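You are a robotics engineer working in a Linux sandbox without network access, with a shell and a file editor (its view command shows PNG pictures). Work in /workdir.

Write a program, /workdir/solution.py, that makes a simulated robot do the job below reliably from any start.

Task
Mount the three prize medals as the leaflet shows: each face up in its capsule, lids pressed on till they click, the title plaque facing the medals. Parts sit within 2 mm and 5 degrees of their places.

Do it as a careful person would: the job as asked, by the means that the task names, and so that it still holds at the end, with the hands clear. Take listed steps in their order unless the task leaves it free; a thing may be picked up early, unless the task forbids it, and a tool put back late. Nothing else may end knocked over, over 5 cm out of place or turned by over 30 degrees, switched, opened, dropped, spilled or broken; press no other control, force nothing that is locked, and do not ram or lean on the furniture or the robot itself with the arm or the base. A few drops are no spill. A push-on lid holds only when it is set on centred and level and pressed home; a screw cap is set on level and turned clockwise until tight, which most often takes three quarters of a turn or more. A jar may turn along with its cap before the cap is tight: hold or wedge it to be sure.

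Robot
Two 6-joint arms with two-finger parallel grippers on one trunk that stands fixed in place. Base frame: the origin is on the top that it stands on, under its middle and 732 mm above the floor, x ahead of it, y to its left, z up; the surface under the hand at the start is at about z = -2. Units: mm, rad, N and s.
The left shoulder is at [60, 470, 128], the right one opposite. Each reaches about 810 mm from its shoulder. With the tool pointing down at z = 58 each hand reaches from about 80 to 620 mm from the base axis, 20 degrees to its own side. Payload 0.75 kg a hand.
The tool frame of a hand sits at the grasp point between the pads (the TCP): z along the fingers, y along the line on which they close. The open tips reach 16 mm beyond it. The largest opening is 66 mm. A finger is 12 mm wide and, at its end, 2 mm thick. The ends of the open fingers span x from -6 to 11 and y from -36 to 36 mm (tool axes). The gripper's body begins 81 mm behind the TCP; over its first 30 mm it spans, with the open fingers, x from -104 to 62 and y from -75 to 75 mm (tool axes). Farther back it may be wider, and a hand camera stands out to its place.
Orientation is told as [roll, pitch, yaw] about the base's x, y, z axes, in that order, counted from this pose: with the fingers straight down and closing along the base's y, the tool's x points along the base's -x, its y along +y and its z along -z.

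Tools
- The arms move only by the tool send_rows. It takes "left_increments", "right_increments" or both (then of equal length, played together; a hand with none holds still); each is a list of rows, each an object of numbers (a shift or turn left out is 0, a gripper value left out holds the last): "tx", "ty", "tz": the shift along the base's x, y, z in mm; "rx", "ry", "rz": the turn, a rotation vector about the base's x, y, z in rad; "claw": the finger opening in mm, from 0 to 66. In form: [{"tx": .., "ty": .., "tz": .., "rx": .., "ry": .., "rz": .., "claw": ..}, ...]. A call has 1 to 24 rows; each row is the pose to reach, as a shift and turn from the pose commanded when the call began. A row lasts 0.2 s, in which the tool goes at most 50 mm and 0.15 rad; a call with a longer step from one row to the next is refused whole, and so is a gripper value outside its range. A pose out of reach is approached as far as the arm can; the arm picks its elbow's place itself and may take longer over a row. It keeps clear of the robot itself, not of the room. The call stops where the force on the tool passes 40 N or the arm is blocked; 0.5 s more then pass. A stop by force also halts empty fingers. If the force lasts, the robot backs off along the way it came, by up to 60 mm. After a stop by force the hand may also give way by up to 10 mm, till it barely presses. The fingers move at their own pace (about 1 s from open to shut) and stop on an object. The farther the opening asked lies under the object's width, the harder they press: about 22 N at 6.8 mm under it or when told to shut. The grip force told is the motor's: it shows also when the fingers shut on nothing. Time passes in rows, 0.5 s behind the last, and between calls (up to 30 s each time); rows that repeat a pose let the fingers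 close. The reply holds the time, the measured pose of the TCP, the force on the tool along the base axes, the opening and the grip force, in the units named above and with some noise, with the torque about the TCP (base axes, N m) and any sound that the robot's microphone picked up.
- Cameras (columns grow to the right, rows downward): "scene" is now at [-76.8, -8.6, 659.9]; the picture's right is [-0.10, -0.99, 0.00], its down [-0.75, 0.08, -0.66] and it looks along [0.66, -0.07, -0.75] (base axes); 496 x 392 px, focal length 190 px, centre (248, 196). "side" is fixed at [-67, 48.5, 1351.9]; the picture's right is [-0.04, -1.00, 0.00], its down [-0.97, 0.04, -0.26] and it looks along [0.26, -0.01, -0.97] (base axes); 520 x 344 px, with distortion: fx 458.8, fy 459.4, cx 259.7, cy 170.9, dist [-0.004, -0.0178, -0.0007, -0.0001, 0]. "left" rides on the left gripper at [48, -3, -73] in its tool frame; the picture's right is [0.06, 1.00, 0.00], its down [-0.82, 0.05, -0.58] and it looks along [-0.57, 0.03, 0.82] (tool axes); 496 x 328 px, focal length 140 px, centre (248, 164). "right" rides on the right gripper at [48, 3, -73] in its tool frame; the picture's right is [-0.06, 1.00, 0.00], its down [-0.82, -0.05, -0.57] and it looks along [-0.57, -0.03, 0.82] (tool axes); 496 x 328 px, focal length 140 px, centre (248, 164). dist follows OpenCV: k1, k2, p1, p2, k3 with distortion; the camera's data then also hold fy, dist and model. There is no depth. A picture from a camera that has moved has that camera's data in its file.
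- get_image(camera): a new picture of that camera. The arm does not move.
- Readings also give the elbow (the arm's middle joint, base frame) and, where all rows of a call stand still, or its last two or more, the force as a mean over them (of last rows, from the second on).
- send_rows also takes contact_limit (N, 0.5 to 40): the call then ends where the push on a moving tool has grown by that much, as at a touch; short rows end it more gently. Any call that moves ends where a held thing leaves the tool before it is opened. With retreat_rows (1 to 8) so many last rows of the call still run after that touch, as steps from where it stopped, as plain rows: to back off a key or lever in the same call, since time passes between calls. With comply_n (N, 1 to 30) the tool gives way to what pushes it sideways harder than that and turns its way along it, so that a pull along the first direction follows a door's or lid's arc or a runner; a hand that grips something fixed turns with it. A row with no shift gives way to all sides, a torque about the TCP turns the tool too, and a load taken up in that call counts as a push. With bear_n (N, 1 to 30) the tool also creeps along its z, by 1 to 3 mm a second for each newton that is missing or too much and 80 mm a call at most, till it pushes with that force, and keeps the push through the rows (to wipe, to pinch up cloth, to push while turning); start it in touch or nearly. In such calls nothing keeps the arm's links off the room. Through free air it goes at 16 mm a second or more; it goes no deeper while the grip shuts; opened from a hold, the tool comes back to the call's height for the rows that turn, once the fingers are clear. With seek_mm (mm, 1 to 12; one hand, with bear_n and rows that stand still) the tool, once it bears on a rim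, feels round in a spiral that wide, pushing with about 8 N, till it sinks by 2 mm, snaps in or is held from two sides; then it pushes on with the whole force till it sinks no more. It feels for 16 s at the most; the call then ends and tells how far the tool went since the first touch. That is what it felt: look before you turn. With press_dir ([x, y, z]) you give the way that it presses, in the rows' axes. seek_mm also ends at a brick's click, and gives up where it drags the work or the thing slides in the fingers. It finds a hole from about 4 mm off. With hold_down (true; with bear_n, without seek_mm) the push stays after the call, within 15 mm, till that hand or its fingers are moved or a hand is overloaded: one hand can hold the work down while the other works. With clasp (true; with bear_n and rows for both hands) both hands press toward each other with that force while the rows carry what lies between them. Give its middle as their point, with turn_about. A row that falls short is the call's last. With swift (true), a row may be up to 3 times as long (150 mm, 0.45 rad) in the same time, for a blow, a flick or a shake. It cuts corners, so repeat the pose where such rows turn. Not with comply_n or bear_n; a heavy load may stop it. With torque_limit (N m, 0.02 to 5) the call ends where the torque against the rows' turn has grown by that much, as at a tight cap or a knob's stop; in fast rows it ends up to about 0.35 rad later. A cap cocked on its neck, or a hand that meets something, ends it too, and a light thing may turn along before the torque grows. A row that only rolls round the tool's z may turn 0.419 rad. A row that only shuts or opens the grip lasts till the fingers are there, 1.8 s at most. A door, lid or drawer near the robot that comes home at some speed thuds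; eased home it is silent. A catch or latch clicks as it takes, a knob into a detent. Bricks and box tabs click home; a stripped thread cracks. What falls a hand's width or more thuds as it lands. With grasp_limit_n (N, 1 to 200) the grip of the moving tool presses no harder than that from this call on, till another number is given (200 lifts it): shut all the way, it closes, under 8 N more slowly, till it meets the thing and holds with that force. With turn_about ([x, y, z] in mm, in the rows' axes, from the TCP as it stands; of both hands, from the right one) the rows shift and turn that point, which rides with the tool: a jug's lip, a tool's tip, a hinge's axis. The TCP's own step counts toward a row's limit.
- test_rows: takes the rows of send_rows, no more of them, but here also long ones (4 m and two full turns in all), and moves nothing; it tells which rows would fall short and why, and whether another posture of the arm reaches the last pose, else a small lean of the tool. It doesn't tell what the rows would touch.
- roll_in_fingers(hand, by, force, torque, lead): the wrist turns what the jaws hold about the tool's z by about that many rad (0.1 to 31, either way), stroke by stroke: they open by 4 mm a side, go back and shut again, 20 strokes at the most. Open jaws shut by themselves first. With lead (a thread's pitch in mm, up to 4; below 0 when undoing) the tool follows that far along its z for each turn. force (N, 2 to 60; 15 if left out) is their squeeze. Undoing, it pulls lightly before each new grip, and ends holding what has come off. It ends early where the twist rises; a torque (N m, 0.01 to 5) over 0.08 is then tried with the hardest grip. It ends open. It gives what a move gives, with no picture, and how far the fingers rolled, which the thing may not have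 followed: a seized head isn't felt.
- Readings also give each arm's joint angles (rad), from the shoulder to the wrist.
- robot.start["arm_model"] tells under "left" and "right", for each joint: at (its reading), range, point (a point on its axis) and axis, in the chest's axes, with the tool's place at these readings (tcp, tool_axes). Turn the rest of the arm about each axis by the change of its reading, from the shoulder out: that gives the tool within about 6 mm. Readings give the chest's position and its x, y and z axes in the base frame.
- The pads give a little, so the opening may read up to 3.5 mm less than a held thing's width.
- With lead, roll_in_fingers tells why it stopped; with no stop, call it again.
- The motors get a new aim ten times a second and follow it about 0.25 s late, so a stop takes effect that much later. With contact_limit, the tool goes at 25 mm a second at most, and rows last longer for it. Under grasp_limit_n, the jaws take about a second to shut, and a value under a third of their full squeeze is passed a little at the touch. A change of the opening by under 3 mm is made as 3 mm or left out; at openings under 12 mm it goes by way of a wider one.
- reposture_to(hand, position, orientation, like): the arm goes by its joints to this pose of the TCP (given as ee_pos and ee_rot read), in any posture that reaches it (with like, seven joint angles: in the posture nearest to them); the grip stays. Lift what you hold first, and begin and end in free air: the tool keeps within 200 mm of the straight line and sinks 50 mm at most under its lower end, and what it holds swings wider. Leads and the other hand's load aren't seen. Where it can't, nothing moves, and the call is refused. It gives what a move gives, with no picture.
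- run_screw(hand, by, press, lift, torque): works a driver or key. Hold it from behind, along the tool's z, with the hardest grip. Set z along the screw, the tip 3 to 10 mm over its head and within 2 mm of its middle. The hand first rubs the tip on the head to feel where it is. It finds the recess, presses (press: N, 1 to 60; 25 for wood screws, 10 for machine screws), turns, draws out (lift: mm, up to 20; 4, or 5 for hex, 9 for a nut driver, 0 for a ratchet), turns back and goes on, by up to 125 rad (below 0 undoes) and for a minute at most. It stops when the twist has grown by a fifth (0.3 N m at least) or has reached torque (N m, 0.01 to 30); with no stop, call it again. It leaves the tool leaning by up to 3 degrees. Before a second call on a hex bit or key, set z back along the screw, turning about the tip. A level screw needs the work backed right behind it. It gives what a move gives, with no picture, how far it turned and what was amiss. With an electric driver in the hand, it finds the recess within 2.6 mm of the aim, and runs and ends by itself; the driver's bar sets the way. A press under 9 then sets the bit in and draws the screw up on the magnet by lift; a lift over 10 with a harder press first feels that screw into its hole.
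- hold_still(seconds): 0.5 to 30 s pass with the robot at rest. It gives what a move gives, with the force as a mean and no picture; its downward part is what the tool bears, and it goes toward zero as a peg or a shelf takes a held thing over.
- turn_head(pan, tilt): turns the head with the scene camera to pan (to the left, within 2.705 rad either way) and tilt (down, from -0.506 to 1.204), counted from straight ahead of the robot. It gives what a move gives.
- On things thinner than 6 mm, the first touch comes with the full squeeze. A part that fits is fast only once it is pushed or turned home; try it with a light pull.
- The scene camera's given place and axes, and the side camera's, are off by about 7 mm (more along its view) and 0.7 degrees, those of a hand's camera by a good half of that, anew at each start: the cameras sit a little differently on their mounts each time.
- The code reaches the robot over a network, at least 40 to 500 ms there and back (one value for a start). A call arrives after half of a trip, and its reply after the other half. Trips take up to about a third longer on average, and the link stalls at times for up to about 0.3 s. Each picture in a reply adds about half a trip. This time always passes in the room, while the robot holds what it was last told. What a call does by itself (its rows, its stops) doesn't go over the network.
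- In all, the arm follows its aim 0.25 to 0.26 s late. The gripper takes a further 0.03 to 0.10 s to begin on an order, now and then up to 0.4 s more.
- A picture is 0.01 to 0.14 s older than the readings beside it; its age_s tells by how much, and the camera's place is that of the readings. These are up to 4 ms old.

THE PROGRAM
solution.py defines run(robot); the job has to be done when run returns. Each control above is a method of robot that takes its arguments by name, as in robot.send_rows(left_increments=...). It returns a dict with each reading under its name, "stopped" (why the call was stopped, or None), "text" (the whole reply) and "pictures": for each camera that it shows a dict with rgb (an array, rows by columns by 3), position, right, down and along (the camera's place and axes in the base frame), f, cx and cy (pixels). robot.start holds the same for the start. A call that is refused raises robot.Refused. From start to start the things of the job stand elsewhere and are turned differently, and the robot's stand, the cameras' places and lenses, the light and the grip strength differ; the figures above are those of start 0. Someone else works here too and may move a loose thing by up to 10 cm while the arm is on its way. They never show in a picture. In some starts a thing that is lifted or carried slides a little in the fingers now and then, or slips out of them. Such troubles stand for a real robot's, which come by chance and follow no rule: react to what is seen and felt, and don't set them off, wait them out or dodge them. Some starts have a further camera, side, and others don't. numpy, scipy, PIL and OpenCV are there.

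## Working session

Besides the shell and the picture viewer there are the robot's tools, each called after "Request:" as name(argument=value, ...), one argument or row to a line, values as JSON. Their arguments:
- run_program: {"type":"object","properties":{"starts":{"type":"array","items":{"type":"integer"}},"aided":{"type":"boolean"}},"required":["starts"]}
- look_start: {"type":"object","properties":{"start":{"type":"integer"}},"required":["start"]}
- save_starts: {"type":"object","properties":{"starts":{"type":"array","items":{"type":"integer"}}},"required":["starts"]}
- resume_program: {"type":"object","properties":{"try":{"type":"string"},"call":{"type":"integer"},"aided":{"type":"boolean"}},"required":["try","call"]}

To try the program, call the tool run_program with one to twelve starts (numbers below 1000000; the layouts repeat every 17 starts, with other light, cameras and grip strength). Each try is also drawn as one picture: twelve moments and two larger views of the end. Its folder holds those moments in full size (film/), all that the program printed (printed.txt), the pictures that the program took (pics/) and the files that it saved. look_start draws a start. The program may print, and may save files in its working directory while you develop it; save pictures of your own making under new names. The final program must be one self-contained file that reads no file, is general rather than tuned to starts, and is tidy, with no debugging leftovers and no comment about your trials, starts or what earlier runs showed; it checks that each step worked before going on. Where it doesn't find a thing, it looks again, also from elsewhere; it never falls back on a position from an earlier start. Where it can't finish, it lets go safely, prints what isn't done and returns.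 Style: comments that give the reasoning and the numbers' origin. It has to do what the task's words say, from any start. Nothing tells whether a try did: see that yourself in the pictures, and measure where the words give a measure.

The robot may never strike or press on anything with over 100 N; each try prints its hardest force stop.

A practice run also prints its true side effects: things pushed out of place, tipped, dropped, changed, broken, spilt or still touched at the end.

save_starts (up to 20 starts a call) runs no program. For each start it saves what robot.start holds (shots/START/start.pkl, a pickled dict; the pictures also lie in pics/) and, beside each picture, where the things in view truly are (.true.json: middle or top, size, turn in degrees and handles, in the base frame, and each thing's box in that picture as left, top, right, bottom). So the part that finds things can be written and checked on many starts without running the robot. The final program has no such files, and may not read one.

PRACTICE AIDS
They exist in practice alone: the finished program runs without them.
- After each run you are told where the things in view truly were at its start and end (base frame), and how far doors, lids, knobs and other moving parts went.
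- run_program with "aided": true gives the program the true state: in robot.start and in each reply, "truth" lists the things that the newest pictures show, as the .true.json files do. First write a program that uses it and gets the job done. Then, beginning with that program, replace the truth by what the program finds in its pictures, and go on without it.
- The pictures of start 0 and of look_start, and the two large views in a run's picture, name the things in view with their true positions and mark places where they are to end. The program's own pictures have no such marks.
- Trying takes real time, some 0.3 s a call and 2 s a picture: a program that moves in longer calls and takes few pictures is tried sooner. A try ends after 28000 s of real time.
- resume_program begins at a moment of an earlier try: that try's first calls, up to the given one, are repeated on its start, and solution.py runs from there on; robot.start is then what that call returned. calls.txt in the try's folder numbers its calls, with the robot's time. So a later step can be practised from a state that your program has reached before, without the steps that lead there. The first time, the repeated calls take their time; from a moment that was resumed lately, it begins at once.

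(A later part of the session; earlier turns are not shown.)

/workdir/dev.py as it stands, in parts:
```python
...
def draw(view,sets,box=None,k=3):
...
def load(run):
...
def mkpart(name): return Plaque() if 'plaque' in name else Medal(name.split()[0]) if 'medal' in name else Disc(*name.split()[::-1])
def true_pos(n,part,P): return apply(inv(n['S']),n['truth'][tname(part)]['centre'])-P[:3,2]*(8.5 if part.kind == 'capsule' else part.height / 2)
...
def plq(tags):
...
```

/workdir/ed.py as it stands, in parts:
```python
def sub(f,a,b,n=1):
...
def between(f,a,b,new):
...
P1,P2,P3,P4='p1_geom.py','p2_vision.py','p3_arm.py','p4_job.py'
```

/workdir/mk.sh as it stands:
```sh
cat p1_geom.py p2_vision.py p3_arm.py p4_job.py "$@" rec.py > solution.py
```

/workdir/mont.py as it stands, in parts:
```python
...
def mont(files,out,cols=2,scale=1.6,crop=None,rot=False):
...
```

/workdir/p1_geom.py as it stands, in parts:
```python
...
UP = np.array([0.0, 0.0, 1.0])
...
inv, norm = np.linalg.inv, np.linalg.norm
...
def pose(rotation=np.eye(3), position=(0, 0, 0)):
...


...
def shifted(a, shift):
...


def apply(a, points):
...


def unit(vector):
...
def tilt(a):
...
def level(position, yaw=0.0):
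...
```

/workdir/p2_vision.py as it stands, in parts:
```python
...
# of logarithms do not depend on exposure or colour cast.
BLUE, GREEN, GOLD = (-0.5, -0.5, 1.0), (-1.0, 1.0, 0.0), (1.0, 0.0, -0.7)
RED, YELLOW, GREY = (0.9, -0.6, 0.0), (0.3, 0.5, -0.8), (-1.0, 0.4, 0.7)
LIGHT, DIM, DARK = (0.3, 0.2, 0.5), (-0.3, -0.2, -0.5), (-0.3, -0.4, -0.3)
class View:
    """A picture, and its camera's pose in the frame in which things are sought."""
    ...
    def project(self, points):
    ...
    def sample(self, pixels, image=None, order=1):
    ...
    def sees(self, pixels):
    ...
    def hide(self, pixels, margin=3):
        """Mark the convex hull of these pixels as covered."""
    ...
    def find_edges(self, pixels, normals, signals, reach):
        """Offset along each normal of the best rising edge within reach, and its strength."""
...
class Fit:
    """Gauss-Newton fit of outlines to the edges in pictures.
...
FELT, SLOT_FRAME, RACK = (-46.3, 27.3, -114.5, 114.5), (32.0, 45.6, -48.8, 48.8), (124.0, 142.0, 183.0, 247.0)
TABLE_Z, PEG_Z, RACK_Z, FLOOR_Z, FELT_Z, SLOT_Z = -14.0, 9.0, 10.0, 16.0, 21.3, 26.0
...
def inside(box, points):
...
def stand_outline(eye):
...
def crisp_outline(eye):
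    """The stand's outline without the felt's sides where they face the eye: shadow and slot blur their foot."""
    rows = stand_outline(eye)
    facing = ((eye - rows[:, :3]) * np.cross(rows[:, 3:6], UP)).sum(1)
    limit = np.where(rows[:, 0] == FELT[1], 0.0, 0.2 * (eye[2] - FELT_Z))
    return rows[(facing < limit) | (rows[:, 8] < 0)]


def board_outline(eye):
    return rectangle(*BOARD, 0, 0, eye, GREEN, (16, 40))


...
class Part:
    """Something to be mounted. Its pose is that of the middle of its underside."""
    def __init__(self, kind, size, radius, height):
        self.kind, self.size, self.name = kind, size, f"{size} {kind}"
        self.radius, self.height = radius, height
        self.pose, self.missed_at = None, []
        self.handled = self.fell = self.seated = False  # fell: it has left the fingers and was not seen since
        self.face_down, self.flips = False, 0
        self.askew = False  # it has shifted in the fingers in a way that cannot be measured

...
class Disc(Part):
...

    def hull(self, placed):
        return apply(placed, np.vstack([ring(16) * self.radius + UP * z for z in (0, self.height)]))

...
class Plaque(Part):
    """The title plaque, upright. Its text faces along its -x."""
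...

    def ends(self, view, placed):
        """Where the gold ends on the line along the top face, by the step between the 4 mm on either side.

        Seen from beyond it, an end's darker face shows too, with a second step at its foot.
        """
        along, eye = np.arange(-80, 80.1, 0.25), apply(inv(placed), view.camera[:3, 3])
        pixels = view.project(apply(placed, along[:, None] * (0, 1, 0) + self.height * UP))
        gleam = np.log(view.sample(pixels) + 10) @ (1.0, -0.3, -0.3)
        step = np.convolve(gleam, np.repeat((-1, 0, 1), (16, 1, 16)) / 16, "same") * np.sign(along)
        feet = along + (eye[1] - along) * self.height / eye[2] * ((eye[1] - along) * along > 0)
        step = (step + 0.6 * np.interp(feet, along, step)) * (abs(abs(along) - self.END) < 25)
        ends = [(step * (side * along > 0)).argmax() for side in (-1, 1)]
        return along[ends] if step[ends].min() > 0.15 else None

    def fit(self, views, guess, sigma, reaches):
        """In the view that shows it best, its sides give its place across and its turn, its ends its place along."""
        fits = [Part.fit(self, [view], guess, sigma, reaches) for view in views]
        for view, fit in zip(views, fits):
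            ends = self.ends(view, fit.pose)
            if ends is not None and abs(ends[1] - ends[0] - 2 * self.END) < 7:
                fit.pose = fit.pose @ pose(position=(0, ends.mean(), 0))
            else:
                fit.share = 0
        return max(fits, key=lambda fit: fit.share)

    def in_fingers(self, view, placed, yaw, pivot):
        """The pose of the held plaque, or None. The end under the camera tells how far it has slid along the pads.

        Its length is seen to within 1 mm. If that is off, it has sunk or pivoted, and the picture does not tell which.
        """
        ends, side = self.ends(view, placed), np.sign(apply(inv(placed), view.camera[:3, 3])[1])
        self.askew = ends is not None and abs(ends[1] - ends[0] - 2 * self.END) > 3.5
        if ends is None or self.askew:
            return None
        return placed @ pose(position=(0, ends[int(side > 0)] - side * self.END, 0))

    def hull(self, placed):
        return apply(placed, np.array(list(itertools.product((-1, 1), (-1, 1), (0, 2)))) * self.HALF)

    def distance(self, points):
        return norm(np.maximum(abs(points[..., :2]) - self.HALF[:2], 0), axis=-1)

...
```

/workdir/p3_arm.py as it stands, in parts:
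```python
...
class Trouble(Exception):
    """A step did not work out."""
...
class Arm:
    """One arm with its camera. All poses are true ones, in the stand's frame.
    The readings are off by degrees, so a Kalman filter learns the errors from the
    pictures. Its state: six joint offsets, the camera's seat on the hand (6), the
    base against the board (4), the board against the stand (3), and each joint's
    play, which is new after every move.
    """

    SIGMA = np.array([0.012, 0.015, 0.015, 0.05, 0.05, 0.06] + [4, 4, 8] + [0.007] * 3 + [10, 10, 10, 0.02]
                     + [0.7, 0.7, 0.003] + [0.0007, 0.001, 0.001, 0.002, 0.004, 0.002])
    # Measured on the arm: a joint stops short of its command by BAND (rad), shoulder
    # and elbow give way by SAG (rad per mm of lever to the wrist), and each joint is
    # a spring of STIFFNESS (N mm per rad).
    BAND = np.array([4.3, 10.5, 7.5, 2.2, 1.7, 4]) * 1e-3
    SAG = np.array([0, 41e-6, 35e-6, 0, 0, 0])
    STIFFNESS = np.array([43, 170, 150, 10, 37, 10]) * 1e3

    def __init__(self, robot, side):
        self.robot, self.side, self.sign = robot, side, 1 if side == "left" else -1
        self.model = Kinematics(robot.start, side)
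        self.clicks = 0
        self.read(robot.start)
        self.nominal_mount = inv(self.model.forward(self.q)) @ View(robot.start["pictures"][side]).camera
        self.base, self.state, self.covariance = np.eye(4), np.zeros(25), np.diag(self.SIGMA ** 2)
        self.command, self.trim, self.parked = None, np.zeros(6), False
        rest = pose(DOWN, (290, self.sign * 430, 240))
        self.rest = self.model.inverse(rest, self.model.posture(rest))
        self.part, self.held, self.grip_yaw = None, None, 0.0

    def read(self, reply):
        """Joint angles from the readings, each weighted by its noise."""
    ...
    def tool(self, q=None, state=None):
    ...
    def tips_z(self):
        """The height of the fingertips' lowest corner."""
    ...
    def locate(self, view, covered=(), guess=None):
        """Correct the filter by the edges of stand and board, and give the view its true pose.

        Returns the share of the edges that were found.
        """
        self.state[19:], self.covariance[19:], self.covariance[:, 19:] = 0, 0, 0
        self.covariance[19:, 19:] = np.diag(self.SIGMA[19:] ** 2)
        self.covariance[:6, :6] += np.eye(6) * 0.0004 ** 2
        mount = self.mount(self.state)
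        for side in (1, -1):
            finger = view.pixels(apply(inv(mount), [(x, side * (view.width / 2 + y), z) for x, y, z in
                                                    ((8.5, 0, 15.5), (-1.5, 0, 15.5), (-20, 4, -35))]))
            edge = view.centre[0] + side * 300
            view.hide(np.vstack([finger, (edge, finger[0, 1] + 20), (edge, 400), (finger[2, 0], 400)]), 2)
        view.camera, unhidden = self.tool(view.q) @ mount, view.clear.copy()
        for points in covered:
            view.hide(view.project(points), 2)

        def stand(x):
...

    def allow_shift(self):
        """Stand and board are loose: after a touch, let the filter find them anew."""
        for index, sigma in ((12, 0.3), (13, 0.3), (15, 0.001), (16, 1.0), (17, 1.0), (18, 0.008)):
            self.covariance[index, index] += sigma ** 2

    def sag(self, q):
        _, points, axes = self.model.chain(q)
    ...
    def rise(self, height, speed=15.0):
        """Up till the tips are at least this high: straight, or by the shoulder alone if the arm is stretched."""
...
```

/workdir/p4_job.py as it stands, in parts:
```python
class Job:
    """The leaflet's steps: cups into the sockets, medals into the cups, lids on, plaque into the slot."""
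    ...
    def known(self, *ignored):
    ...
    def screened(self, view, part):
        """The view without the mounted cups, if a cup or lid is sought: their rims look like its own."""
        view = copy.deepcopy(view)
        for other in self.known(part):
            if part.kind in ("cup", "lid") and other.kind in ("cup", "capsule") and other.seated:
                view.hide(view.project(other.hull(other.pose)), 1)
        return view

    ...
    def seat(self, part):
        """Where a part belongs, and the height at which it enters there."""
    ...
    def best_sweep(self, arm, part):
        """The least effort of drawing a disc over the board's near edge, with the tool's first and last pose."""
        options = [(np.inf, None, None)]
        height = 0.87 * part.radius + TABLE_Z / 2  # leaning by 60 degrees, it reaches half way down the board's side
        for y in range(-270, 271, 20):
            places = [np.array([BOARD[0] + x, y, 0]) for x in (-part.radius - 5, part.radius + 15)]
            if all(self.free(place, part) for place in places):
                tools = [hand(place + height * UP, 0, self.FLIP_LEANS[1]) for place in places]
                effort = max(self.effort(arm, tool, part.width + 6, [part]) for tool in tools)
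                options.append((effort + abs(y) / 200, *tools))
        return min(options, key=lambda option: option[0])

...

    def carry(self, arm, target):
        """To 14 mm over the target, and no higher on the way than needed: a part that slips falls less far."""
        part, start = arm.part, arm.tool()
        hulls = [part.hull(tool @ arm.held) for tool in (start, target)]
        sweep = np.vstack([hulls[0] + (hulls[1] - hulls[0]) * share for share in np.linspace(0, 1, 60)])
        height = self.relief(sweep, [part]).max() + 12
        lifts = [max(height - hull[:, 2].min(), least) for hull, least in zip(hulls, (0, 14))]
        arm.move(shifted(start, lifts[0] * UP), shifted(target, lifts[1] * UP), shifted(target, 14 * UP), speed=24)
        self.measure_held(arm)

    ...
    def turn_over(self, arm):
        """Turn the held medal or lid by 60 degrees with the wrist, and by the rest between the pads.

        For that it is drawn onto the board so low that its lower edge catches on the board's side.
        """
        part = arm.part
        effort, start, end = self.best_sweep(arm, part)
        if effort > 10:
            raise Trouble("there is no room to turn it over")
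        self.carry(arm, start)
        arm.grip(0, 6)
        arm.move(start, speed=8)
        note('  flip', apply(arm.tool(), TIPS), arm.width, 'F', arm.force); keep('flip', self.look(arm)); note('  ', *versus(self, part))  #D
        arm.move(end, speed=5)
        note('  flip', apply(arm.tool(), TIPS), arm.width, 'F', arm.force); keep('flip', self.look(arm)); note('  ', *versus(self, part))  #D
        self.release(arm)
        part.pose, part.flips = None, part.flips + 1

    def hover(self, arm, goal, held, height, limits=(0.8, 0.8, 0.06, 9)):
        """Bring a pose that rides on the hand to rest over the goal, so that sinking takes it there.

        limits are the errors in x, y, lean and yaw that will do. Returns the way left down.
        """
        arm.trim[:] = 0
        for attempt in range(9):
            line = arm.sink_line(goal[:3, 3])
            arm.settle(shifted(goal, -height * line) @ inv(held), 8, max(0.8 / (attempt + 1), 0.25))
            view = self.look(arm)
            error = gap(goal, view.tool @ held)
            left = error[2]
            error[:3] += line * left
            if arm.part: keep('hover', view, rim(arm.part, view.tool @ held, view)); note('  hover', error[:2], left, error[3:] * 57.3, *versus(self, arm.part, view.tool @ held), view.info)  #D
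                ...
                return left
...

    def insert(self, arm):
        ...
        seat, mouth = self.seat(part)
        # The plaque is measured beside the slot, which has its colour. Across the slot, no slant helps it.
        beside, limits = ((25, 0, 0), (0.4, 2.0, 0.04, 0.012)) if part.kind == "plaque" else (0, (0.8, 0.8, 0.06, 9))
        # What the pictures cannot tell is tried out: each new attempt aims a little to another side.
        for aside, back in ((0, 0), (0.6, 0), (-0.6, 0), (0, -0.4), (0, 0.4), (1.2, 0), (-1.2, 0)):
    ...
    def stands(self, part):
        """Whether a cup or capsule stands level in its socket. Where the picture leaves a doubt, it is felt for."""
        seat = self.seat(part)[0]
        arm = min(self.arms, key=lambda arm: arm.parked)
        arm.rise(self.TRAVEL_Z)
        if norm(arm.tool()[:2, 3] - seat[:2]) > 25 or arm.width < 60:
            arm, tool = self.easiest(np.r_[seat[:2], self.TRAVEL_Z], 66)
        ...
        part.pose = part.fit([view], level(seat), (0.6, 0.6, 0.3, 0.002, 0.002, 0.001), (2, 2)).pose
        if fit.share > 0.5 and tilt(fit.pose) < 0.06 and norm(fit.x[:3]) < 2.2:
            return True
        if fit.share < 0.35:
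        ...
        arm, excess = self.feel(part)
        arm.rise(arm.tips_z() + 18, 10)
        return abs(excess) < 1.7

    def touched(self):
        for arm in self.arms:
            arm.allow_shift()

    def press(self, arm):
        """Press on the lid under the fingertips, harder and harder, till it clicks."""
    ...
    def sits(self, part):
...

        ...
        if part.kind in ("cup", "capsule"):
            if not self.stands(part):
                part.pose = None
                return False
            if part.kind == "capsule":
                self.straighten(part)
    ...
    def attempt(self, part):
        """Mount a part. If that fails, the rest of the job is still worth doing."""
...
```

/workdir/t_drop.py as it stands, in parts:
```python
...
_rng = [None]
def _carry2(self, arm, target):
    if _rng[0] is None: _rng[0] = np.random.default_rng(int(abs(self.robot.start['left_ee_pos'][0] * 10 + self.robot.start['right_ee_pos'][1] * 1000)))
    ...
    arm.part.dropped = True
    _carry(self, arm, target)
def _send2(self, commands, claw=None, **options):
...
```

View /workdir/v/a.png

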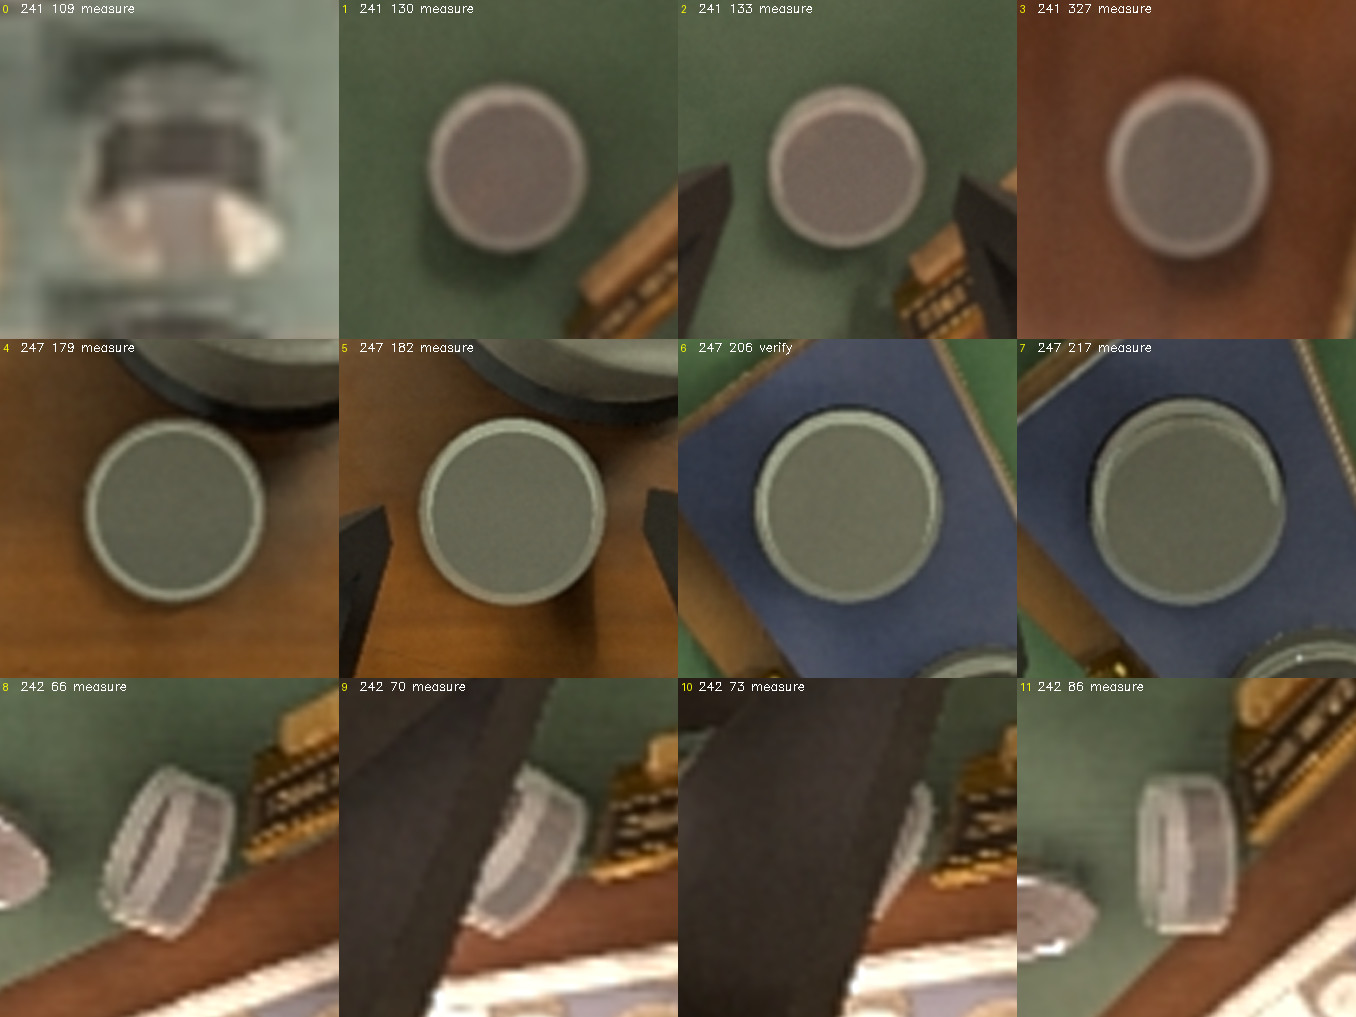

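```bash
cd /workdir && cat > u1.py <<'E'
exec(open('dev.py').read())
d=load('040_start243'); m=[m for m in d['notes'] if m['n']==558][0]; v=m['v']
f=Fit([(v,board_outline,lambda x:inv(v.camera)@level((x[0],x[1],0),x[2]))],np.diag([10,10,.06])**2,(24,16,8,4,2))
print(f.x,f.share); old=v.camera; v2=copy.deepcopy(v); v2.camera=inv(level((f.x[0],f.x[1],0),f.x[2]))@old
for nm,P in m['poses'].items():
    if P is not None: v2.hide(v2.project(mkpart(nm).hull(P)),2)
R=crisp_outline(v2.camera[:3,3]); u=v2.project(R[:,:3]); s=v2.sees(u); print(R[s,:3].round().tolist())
mont([draw(v,[u[s],v.project(R[s,:3])],(60,50,240,210),5)],'v/a.png',1,1)
E
python3 u1.py
```

```text
[ 7.5  -1.31 -0.03] 1.0
[[11.0, -114.0, 21.0], [16.0, -114.0, 21.0], [20.0, -114.0, 21.0], [25.0, -114.0, 21.0], [-46.0, 111.0, 21.0], [-46.0, 105.0, 21.0], [-46.0, 99.0, 21.0], [-46.0, 93.0, 21.0], [-46.0, 87.0, 21.0], [-46.0, 81.0, 21.0]]
```

View /workdir/v/a.png

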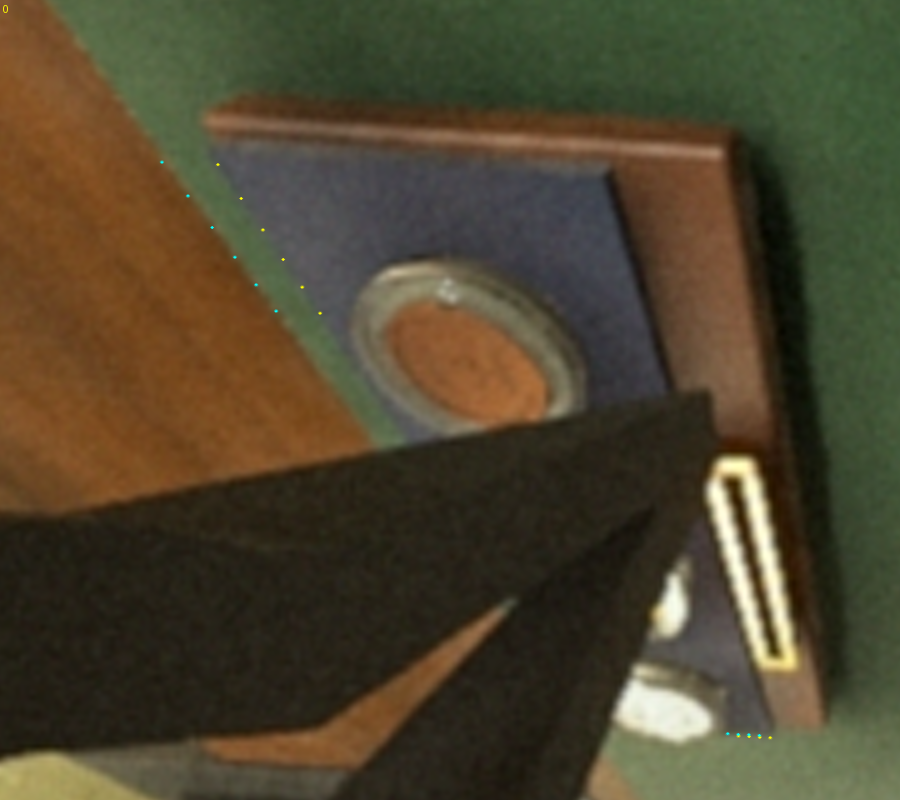

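```bash
cd /workdir && cat > u2.py <<'E'
exec(open('dev.py').read())
SIG=[BLUE,(0,-1,1),(0.2,-1.2,1),(0.3,-1.3,1),(0.4,-1.3,.9)]
for f in sorted(glob.glob('runs/03[478]*/views00.pkl')+glob.glob('runs/040*/views00.pkl'))[::2]:
    N=pickle.load(open(f,'rb')); A=[];B=[]
    for n in N[:40]:
        v=View.__new__(View); v.__dict__.update(n['view']); v.rgb=cv2.imdecode(v.rgb,-1).astype(np.float32); v.clear=cv2.imdecode(v.clear,-1)
        if n['tag'] not in('survey','verify'): continue
        for R,O in ((crisp_outline(v.camera[:3,3]),A),(board_outline(v.camera[:3,3]),B)):
            R=R[R[:,8]>=0]; u=v.project(R[:,:3]); s=v.sees(u)&(apply(inv(v.camera),R[:,:3])[:,2]>15)
            if s.sum()<3: continue
            R,u=R[s],u[s]; t=unit(v.project(R[:,:3]+.1*R[:,3:6])-u); nn=np.c_[t[:,1],-t[:,0]]
            O.append(np.array([v.find_edges(u,nn,np.tile(S,(len(u),1)),4)[1] for S in SIG]).T)
    A,B=np.vstack(A),np.vstack(B)
    print(f[5:18],'felt p10',np.percentile(A,10,0),'med',np.median(A,0),'board',np.median(B,0))
E
python3 u2.py
```

```text
034_start188/ felt p10 [0.09 0.11 0.11 0.12 0.1 ] med [0.23 0.18 0.16 0.16 0.13] board [0.18 0.09 0.05 0.03 0.01]
034_start190/ felt p10 [0.09 0.1  0.1  0.09 0.08] med [0.18 0.14 0.13 0.12 0.11] board [0.17 0.1  0.07 0.06 0.04]
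034_start192/ felt p10 [0.1  0.11 0.11 0.1  0.08] med [0.22 0.16 0.14 0.13 0.11] board [0.17 0.06 0.03 0.02 0.01]
034_start194/ felt p10 [0.08 0.08 0.07 0.06 0.04] med [0.16 0.11 0.1  0.09 0.07] board [0.08 0.01 0.   0.   0.  ]
034_start196/ felt p10 [0.07 0.08 0.07 0.06 0.04] med [0.15 0.11 0.09 0.09 0.07] board [0.11 0.02 0.01 0.   0.  ]
034_start198/ felt p10 [0.09 0.11 0.1  0.1  0.08] med [0.21 0.17 0.15 0.14 0.12] board [0.13 0.06 0.03 0.02 0.01]
037_start200/ felt p10 [0.09 0.1  0.1  0.09 0.08] med [0.19 0.15 0.14 0.13 0.11] board [0.18 0.1  0.07 0.05 0.02]
037_start202/ felt p10 [0.11 0.09 0.08 0.07 0.06] med [0.19 0.13 0.12 0.11 0.1 ] board [0.23 0.15 0.12 0.11 0.08]
037_start204/ felt p10 [0.15 0.11 0.11 0.11 0.09] med [0.24 0.19 0.18 0.17 0.14] board [0.15 0.08 0.04 0.03 0.01]
037_start206/ felt p10 [0.09 0.09 0.08 0.07 0.05] med [0.17 0.12 0.11 0.1  0.08] board [0.15 0.07 0.03 0.02 0.01]
037_start208/ felt p10 [0.09 0.11 0.11 0.11 0.1 ] med [0.22 0.17 0.15 0.15 0.12] board [0.2  0.11 0.08 0.06 0.04]
037_start210/ felt p10 [0.08 0.1  0.1  0.1  0.09] med [0.18 0.15 0.14 0.13 0.11] board [0.15 0.08 0.05 0.03 0.02]
038_start202/ felt p10 [0.09 0.09 0.08 0.08 0.06] med [0.19 0.14 0.12 0.11 0.09] board [0.22 0.14 0.12 0.1  0.07]
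038_start209/ felt p10 [0.08 0.08 0.07 0.06 0.05] med [0.17 0.12 0.1  0.1  0.08] board [0.16 0.07 0.04 0.03 0.02]
038_start213/ felt p10 [0.09 0.1  0.09 0.08 0.06] med [0.21 0.15 0.13 0.13 0.11] board [0.22 0.13 0.09 0.07 0.05]
038_start215/ felt p10 [0.1  0.11 0.11 0.11 0.09] med [0.24 0.19 0.17 0.16 0.14] board [0.17 0.09 0.06 0.04 0.02]
038_start217/ felt p10 [0.1  0.1  0.09 0.08 0.07] med [0.17 0.13 0.12 0.11 0.09] board [0.17 0.11 0.09 0.07 0.05]
038_start219/ felt p10 [0.09 0.1  0.09 0.09 0.07] med [0.2  0.15 0.13 0.12 0.1 ] board [0.21 0.12 0.08 0.06 0.03]
040_start240/ felt p10 [0.08 0.1  0.1  0.1  0.08] med [0.2  0.16 0.14 0.14 0.12] board [0.2  0.11 0.07 0.05 0.03]
040_start242/ felt p10 [0.09 0.12 0.12 0.12 0.1 ] med [0.23 0.18 0.16 0.15 0.13] board [0.23 0.14 0.1  0.08 0.05]
040_start244/ felt p10 [0.09 0.11 0.12 0.12 0.11] med [0.23 0.19 0.18 0.17 0.15] board [0.2  0.12 0.1  0.08 0.05]
040_start246/ felt p10 [0.11 0.09 0.08 0.07 0.05] med [0.19 0.14 0.12 0.12 0.1 ] board [0.19 0.11 0.08 0.06 0.04]
```

```bash
cd /workdir && cat > u3.py <<'E'
from ed import *
sub(P2,'''BLUE, GREEN, GOLD = (-0.5, -0.5, 1.0), (-1.0, 1.0, 0.0), (1.0, 0.0, -0.7)
''','''BLUE, VIOLET, GREEN, GOLD = (-0.5, -0.5, 1.0), (0.3, -1.3, 1.0), (-1.0, 1.0, 0.0), (1.0, 0.0, -0.7)
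''')
sub(P2,'''    """The stand's outline without the felt's sides where they face the eye: shadow and slot blur their foot."""
    rows = stand_outline(eye)
    facing = ((eye - rows[:, :3]) * np.cross(rows[:, 3:6], UP)).sum(1)
    limit = np.where(rows[:, 0] == FELT[1], 0.0, 0.2 * (eye[2] - FELT_Z))
    return rows[(facing < limit) | (rows[:, 8] < 0)]
''','''    """The stand's outline without the felt's sides where they face the eye: shadow and slot blur their foot.

    Where the felt hides the narrow wooden rim, it shows against the board, whose own edge is as much bluer inside.
    """
    rows = stand_outline(eye)
    facing = ((eye - rows[:, :3]) * np.cross(rows[:, 3:6], UP)).sum(1) / (eye[2] - FELT_Z)
    back, sockets = rows[:, 0] == FELT[1], rows[:, 8] < 0
    rows[(facing < -0.7) & ~back & ~sockets, 6:] = VIOLET
    return rows[(facing < np.where(back, 0.0, 0.2)) | sockets]
''')
# one allowance per spell without pictures
sub(P3,'''    def allow_shift(self):
        """Stand and board are loose: after a touch, let the filter find them anew."""
        for index, sigma in ((12, 0.3), (13, 0.3), (15, 0.001), (16, 1.0), (17, 1.0), (18, 0.008)):
            self.covariance[index, index] += sigma ** 2

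''','')
sub(P3,'''        self.covariance[:6, :6] += np.eye(6) * 0.0004 ** 2
''','''        self.covariance[:6, :6] += np.eye(6) * 0.0004 ** 2
        self.covariance[12:19, 12:19] += np.diag(self.JOLT) ** 2 * self.jolted
        self.jolted = False
''')
sub(P3,'''    # Measured on the arm: a joint stops''','''    JOLT = (0.3, 0.3, 0, 0.001, 1.0, 1.0, 0.008)  # board and stand are loose, and a touch shifts them by so much
    # Measured on the arm: a joint stops''')
sub(P3,'''self.command, self.trim, self.parked = None, np.zeros(6), False''','''self.command, self.trim, self.parked, self.jolted = None, np.zeros(6), False, False''')
sub(P4,'''    def touched(self):
        for arm in self.arms:
            arm.allow_shift()
''','''    def touched(self):
        """Let both filters find stand and board anew."""
        for arm in self.arms:
            arm.jolted = True
''')
# plaque
between(P2,'''        """Where the gold ends on the line''','''    def hull(self, placed):
        return apply(placed, np.array(list(itertools''','''        """Where the gold ends on the line along the top face, by the step between the 4 mm on either side.

        Seen from beyond it, an end's darker face shows too, with a second step at its foot.
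        Returns the middle as the near end tells it and as the far end does; nan where no end shows.
        """
        along, eye = np.arange(-80, 80.1, 0.25), apply(inv(placed), view.camera[:3, 3])
        pixels = view.project(apply(placed, along[:, None] * (0, 1, 0) + self.height * UP))
        gleam = np.log(view.sample(pixels) + 10) @ (1.0, -0.3, -0.3)
        step = np.convolve(gleam, np.repeat((-1, 0, 1), (16, 1, 16)) / 16, "same") * np.sign(along)
        feet = along + (eye[1] - along) * self.height / eye[2] * ((eye[1] - along) * along > 0)
        step = (step + 0.6 * np.interp(feet, along, step)) * (abs(abs(along) - self.END) < 25)
        sides = np.array([1, -1]) * np.copysign(1, eye[1])
        ends = [(step * (side * along > 0)).argmax() for side in sides]
        return np.where(step[ends] > 0.15, along[ends] - sides * self.END, np.nan)

    def fit(self, views, guess, sigma, reaches):
        """In the view that shows it best, its sides give its place across and its turn, its ends its place along.

        A peg of its colour may prop up the far end or lengthen it. The end under the camera tells true even then.
        """
        fits = [Part.fit(self, [view], guess, sigma, reaches) for view in views]
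        for view, fit in zip(views, fits):
            (near, far), eye = self.middles(view, fit.pose), apply(inv(fit.pose), view.camera[:3, 3])
            fit.whole = abs(far - near) < 7
            if fit.whole or np.hypot(eye[0], abs(eye[1] - near) - self.END) < eye[2] / 2:
                fit.pose = fit.pose @ pose(position=(0, (near + far) / 2 if fit.whole else near, 0))
            else:
                fit.share = 0
        best = max(fits, key=lambda fit: fit.share + 0.3 * fit.whole)
        self.askew = not best.whole
        return best

    def in_fingers(self, view, placed, yaw, pivot):
        """The pose of the held plaque, or None. The end under the camera tells how far it has slid along the pads.

        Its length is seen to within 1 mm. If that is off, it has sunk or pivoted, and the picture does not tell which.
        """
        near, far = self.middles(view, placed)
        if np.isnan(far - near):
            return None
        self.askew = abs(far - near) > 3.5
        return None if self.askew else placed @ pose(position=(0, near, 0))

''')
sub(P2,"def ends(self, view, placed)","def middles(self, view, placed)")
sub(P2,"self.askew = False  # it has shifted in the fingers in a way that cannot be measured","self.askew = False  # it leans, or has shifted in the fingers, in a way that cannot be measured")
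sub(P4,'''        """The view without the mounted cups, if a cup or lid is sought: their rims look like its own."""
        view = copy.deepcopy(view)
        for other in self.known(part):
            if part.kind in ("cup", "lid") and other.kind in ("cup", "capsule") and other.seated:
''','''        """The view without the rims that look like the part's own: the mounted ones, or all once it is lost."""
        view, lost = copy.deepcopy(view), part.handled and part.pose is None
        for other in self.known(part):
            if part.kind in ("cup", "lid") and other.kind in ("cup", "lid", "capsule") and (other.seated or lost):
''')
E
cat ed.py; python3 u3.py; grep -n "def middles" -B2 -A4 p2_vision.py; grep -n "def hull" -B3 -A2 p2_vision.py | tail -7
```

```text
def sub(f,a,b,n=1):
    s=open(f).read(); assert s.count(a)==n,(f,a,s.count(a)); open(f,'w').write(s.replace(a,b))
def between(f,a,b,new):
    s=open(f).read(); i=s.index(a); j=s.index(b,i); open(f,'w').write(s[:i]+new+s[j:])
P1,P2,P3,P4='p1_geom.py','p2_vision.py','p3_arm.py','p4_job.py'
372-        return rows[(abs(rows[:, 1]) > 33) & (abs(rows[:, 1]) < 43)]
373-
374:    def middles(self, view, placed):
375-        """Where the gold ends on the line along the top face, by the step between the 4 mm on either side.
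376-
377-        Seen from beyond it, an end's darker face shows too, with a second step at its foot.
378-        Returns the middle as the near end tells it and as the far end does; nan where no end shows.
--
415-        self.askew = abs(far - near) > 3.5
416-        return None if self.askew else placed @ pose(position=(0, near, 0))
417-
418:    def hull(self, placed):
419-        return apply(placed, np.array(list(itertools.product((-1, 1), (-1, 1), (0, 2)))) * self.HALF)
420-
```

```bash
cd /workdir && cat > u4.py <<'E'
from ed import *
sub(P2,'''            fit.whole = abs(far - near) < 7
            if fit.whole or np.hypot(eye[0], abs(eye[1] - near) - self.END) < eye[2] / 2:
''','''            fit.whole, short = abs(far - near) < 7, (far - near) * eye[1] > 0
            if fit.whole or not short and np.hypot(eye[0], abs(eye[1] - near) - self.END) < eye[2] / 2:
''')
sub(P4,'''        height = 0.87 * part.radius + TABLE_Z / 2  # leaning by 60 degrees, it reaches half way down the board's side
''','''        # With the tips this high and the disc leaning by 60 degrees, it reaches half way down the board's side.
        height = 0.87 * part.radius + 0.5 * part.height - 0.7 * self.OVERLAP[part.kind] + TABLE_Z / 2
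''')
sub(P4,'''"""Turn the held medal or lid by 60 degrees''','''"""Turn the held disc by 60 degrees''')
sub(P4,'''        """Whether a cup or capsule stands level in its socket. Where the picture leaves a doubt, it is felt for."""
''','''        """Whether a cup or capsule stands level in its socket. Where the picture leaves a doubt, it is felt for.

        A cup that has turned over in a fall looks much the same, but its middle feels 5 mm too high.
        """
''')
sub(P4,'''        if fit.share > 0.5 and tilt(fit.pose) < 0.06 and norm(fit.x[:3]) < 2.2:
''','''        if fit.share > 0.5 and tilt(fit.pose) < 0.06 and norm(fit.x[:3]) < 2.2 and part.face_down is False:
''')
sub(P4,'''        arm.rise(arm.tips_z() + 18, 10)
        return abs(excess) < 1.7
''','''        arm.rise(arm.tips_z() + 18, 10)
        part.face_down = bool(part.kind == "cup" and excess > 4 and fit.x[2] < 2.5)
        return abs(excess) < 1.7
''')
sub(P4,'''            if not self.stands(part):
                part.pose = None
                return False
''','''            if not self.stands(part):
                part.pose, part.fell = part.pose if part.face_down else None, False
                return False
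''')
sub(P4,'''    def carry(self, arm, target):
''','''    def carry(self, arm, target, speed=24):
''')
sub(P4,'''shifted(target, 14 * UP), speed=24)''','''shifted(target, 14 * UP), speed=speed)''')
sub(P4,'''        # The plaque is measured beside the slot, which has its colour. Across the slot, no slant helps it.
        beside, limits = ((25, 0, 0), (0.4, 2.0, 0.04, 0.012)) if part.kind == "plaque" else (0, (0.8, 0.8, 0.06, 9))
''','''        beside, limits = 0, (0.8, 0.8, 0.06, 9)
        if part.kind == "plaque":
            # It is measured beside the slot, which has its colour. Across the slot, no slant helps it.
            beside, limits = (25, 0, 0), (0.4, 2.0, 0.04, 0.012)
            # It goes there over the bare board, and sideways at under 50 mm/s, so that it would land upright.
            self.carry(arm, shifted(arm.tool(), (seat[0] + 35 - part.pose[0, 3], 0, -14)), 8)
''')
sub(P4,'''def hover(self, arm, goal, held, height, limits=(0.8, 0.8, 0.06, 9)):''','''def hover(self, arm, goal, held, height, limits):''')
E
python3 u4.py; cat > u5.py <<'E'
exec(open('dev.py').read())
def dec(n):
    v=View.__new__(View); v.__dict__.update(n['view']); v.rgb=cv2.imdecode(v.rgb,-1).astype(np.float32); v.clear=cv2.imdecode(v.clear,-1); return v
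for r in (240,241,242):
    out=[]
    for n in pickle.load(open('keep/drop%d.pkl'%r,'rb')):
        if n['tag']=='measure' and n['name']=='title plaque':
            P=Plaque(); f=P.fit([dec(n)],n['poses']['title plaque'],(4,4,*P.LOOSE),(8,4,2,2))
            print(r,n['n'],'%.2f'%f.share,f.whole,f.pose[:2,3],true_pos(n,P,f.pose)[:2],P.middles(dec(n),f.pose))
E=[]
for n in plq(('measure','pre')):
    P=Plaque(); g=n['poses']['title plaque']
    if g is None: continue
    f=P.fit([n['v']],g,(2,2,*P.LOOSE),(6,4,2,2)); E.append((f.share>=.4,f.whole,*(f.pose[:2,3]-true_pos(n,P,f.pose)[:2])))
E=np.array(E); print(len(E),E[:,:2].mean(0),E[(E[:,0]>0)&(E[:,1]==0)],E[E[:,1]>0,2:].std(0))
E
python3 u5.py; timeout 500 python3 t10.py 040 038
```

```text
240 665 0.90 True [131.66 214.12] [131.95 214.86] [-0.25  0.25]
240 668 1.00 True [131.79 214.86] [131.95 214.86] [-0.25  0.25]
240 707 1.00 False [106.07 131.02] [106.37 130.03] [ 0. -7.]
240 711 0.90 True [106.09 127.55] [106.37 130.03] [ 3.5  -3.25]
240 714 0.90 False [106.35 130.92] [106.37 130.03] [ 0.   -9.75]
240 727 0.70 False [106.7  131.15] [106.49 130.03] [  0.   -11.25]
240 775 0.00 False [109.18 132.98] [106.38 130.03] [-1.75 10.  ]
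241 1437 0.95 True [134.93 213.26] [132.3  214.88] [ 0.25 -0.25]
241 1440 0.85 True [134.81 213.38] [132.32 214.88] [ 0.25 -0.5 ]
241 1475 0.50 False [108.9  129.55] [132.33 214.88] [ 0.   -8.25]
241 1510 0.50 False [109.38 129.53] [132.31 214.88] [ 0. -8.]
241 1532 0.70 False [109.5  129.49] [132.3  214.88] [  0.  -13.5]
241 1567 0.75 True [109.24 125.49] [132.32 214.88] [ 3.25 -3.25]
241 1570 0.85 False [109.16 128.99] [132.32 214.87] [  0.   -11.75]
242 504 0.90 True [130.96 214.98] [133.93 214.58] [-0.5   0.25]
242 507 0.80 True [130.84 214.98] [134.04 214.58] [0. 0.]
242 532 0.90 False [116.84 169.99] [117.85 171.22] [  0.   -19.25]
242 536 0.75 True [117.01 170.38] [117.83 171.22] [0.   0.25]
242 539 1.00 False [117.68 170.75] [118.01 171.22] [  0. -13.]
242 562 0.90 False [117.12 171.25] [118.15 171.22] [  0.  -10.5]
242 584 0.70 False [115.91 170.59] [117.89 171.22] [  0.  -23.5]
242 606 0.95 False [116.84 171.5 ] [117.84 171.22] [  0.   -11.75]
242 628 0.60 False [117.85 170.28] [118.03 171.21] [  0.   -22.25]
312 [1. 1.] [] [0.93 1.11]
038_start202 tp:9/9
038_start213 lm:1/1
038_start216 sl:5/5
038_start218 sm:1/1
038_start226 ll:1/42 ml:1/1
040_start240 sc:1/1 mc:1/1 sm:1/1 mm:1/1 ll:1/1 sl:1/1 ml:1/1 ml:1/1 tp:9/9 !!6mm t8 tp:1/1 !!6mm t8 tp:1/5 !!6mm t8 tp:1/21 !!6mm t8 tp:1/21 !!6mm t8 tp:1/21 !!6mm t8 tp:1/9 !!6mm t8 tp:1/21 !!6mm t8 tp:1/9 !!6mm t8 tp:9/9 !!6mm t8 tp:1/15 !!6mm t8 tp:5/15 !!6mm t8 tp:1/21 !!6mm t8 tp:1/21 !!6mm t8
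040_start241 lc:1/1 sc:9/9 sc:9/9 mc:1/1 !!94mm t0 ll:1/1 ll:1/1 !!91mm t17 ml:1/1 !!198mm t24 tp:9/9 !!92mm t0 tp:9/15 !!89mm t0 tp:5/9 !!92mm t0 tp:9/15 !!88mm t0 tp:1/36 !!89mm t0 tp:9/9 !!93mm t0 tp:9/21 !!92mm t0 tp:5/21 !!90mm t0 tp:9/21 !!93mm t0 tp:9/21 !!93mm t0 tp:9/21 !!88mm t0 tp:9/15 !!91mm t0 tp:9/21 !!93mm t0
040_start242 sc:1/1 !!-1mm t90 sc:1/1 !!-1mm t90 sc:1/1 !!-1mm t90 sc:1/1 !!-1mm t90 sc:1/1 !!-1mm t90 sc:1/1 !!-1mm t90 sc:1/1 !!-1mm t90 sc:1/1 !!-1mm t90 sc:1/1 !!-1mm t90 sc:21/21 !!-1mm t90 mc:1/1 mm:1/1 ll:1/1 ml:1/1 tp:1/5 !!29mm t0 tp:1/1 tp:1/9 tp:1/9 tp:1/9 tp:1/9 !!58mm t0 tp:1/42 tp:1/9 tp:1/21 !!53mm t0
040_start243 sc:1/1 mc:1/1 sm:1/1 ll:1/1 sl:1/1 ml:1/1 tp:9/9 !!24mm t0 tp:1/21 !!14mm t0 tp:1/14 tp:1/9
040_start244 lc:1/1 sc:1/1 mc:1/1 lm:1/1 sm:1/1 mm:1/1 ll:1/1 sl:1/1 ml:1/1 tp:1/1
040_start245 lc:1/1 sc:1/1 mc:1/1 lm:1/1 sm:1/1 mm:1/1 ll:1/1 sl:1/1 ml:1/1 tp:1/1
040_start246 lc:1/1 sc:1/1 mc:1/1 lm:1/1 sm:1/1 mm:1/1 ll:1/1 sl:1/1 ml:1/1 tp:1/1
040_start247 lc:1/1 sc:1/1 mc:1/1 lm:1/1 ll:1/1 sl:1/1 tp:1/1
```

```bash
cd /workdir && cat > t_cup.py <<'E'


_all, _carry, _send = Job.mount_all, Job.carry, Arm.send
_rng = [None]
def _all2(self):
    _rng[0] = np.random.default_rng(int(abs(self.robot.start['left_ee_pos'][0] * 10 + self.robot.start['right_ee_pos'][1] * 1000)))
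    for i in _rng[0].permutation(3)[:2]: self.parts[i].face_down = True
    for part in self.parts[:3] + self.parts[-1:]: self.attempt(part)
def _carry2(self, arm, target, speed=24):
    arm.drop = arm.part.kind == 'plaque' and getattr(arm.part, 'dropped', 0) < 2 and (speed == 24 or _rng[0].random() < 0.7)
    arm.part.dropped = getattr(arm.part, 'dropped', 0) + arm.drop
    _carry(self, arm, target, speed)
def _send2(self, commands, claw=None, **options):
    if not getattr(self, 'drop', False): return _send(self, commands, claw, **options)
    self.drop = False
    k = int(_rng[0].integers(1, min(len(commands) - 1, 22)))
    rows = self.rows((commands + commands[-1:] * 2)[:k + 2])
    for row in list(rows.values())[0][k:]: row['claw'] = min(66, self.part.width + 10)
    self.read(self.robot.send_rows(**rows))
    self.read(self.robot.send_rows(**{self.side + '_increments': [{'tz': 0.0}]}))
    self.command = None
    raise Trouble('TEST left the tool row %d of %d' % (k, len(commands)))
Job.mount_all, Job.carry, Arm.send = _all2, _carry2, _send2
E
sed -i 's/def _carry2(self, arm, target):/def _carry2(self, arm, target, speed=24):/; s/    _carry(self, arm, target)$/    _carry(self, arm, target, speed)/' t_drop.py; ./mk.sh t_cup.py; python3 -c "import solution"
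```

```text
(no output)
```

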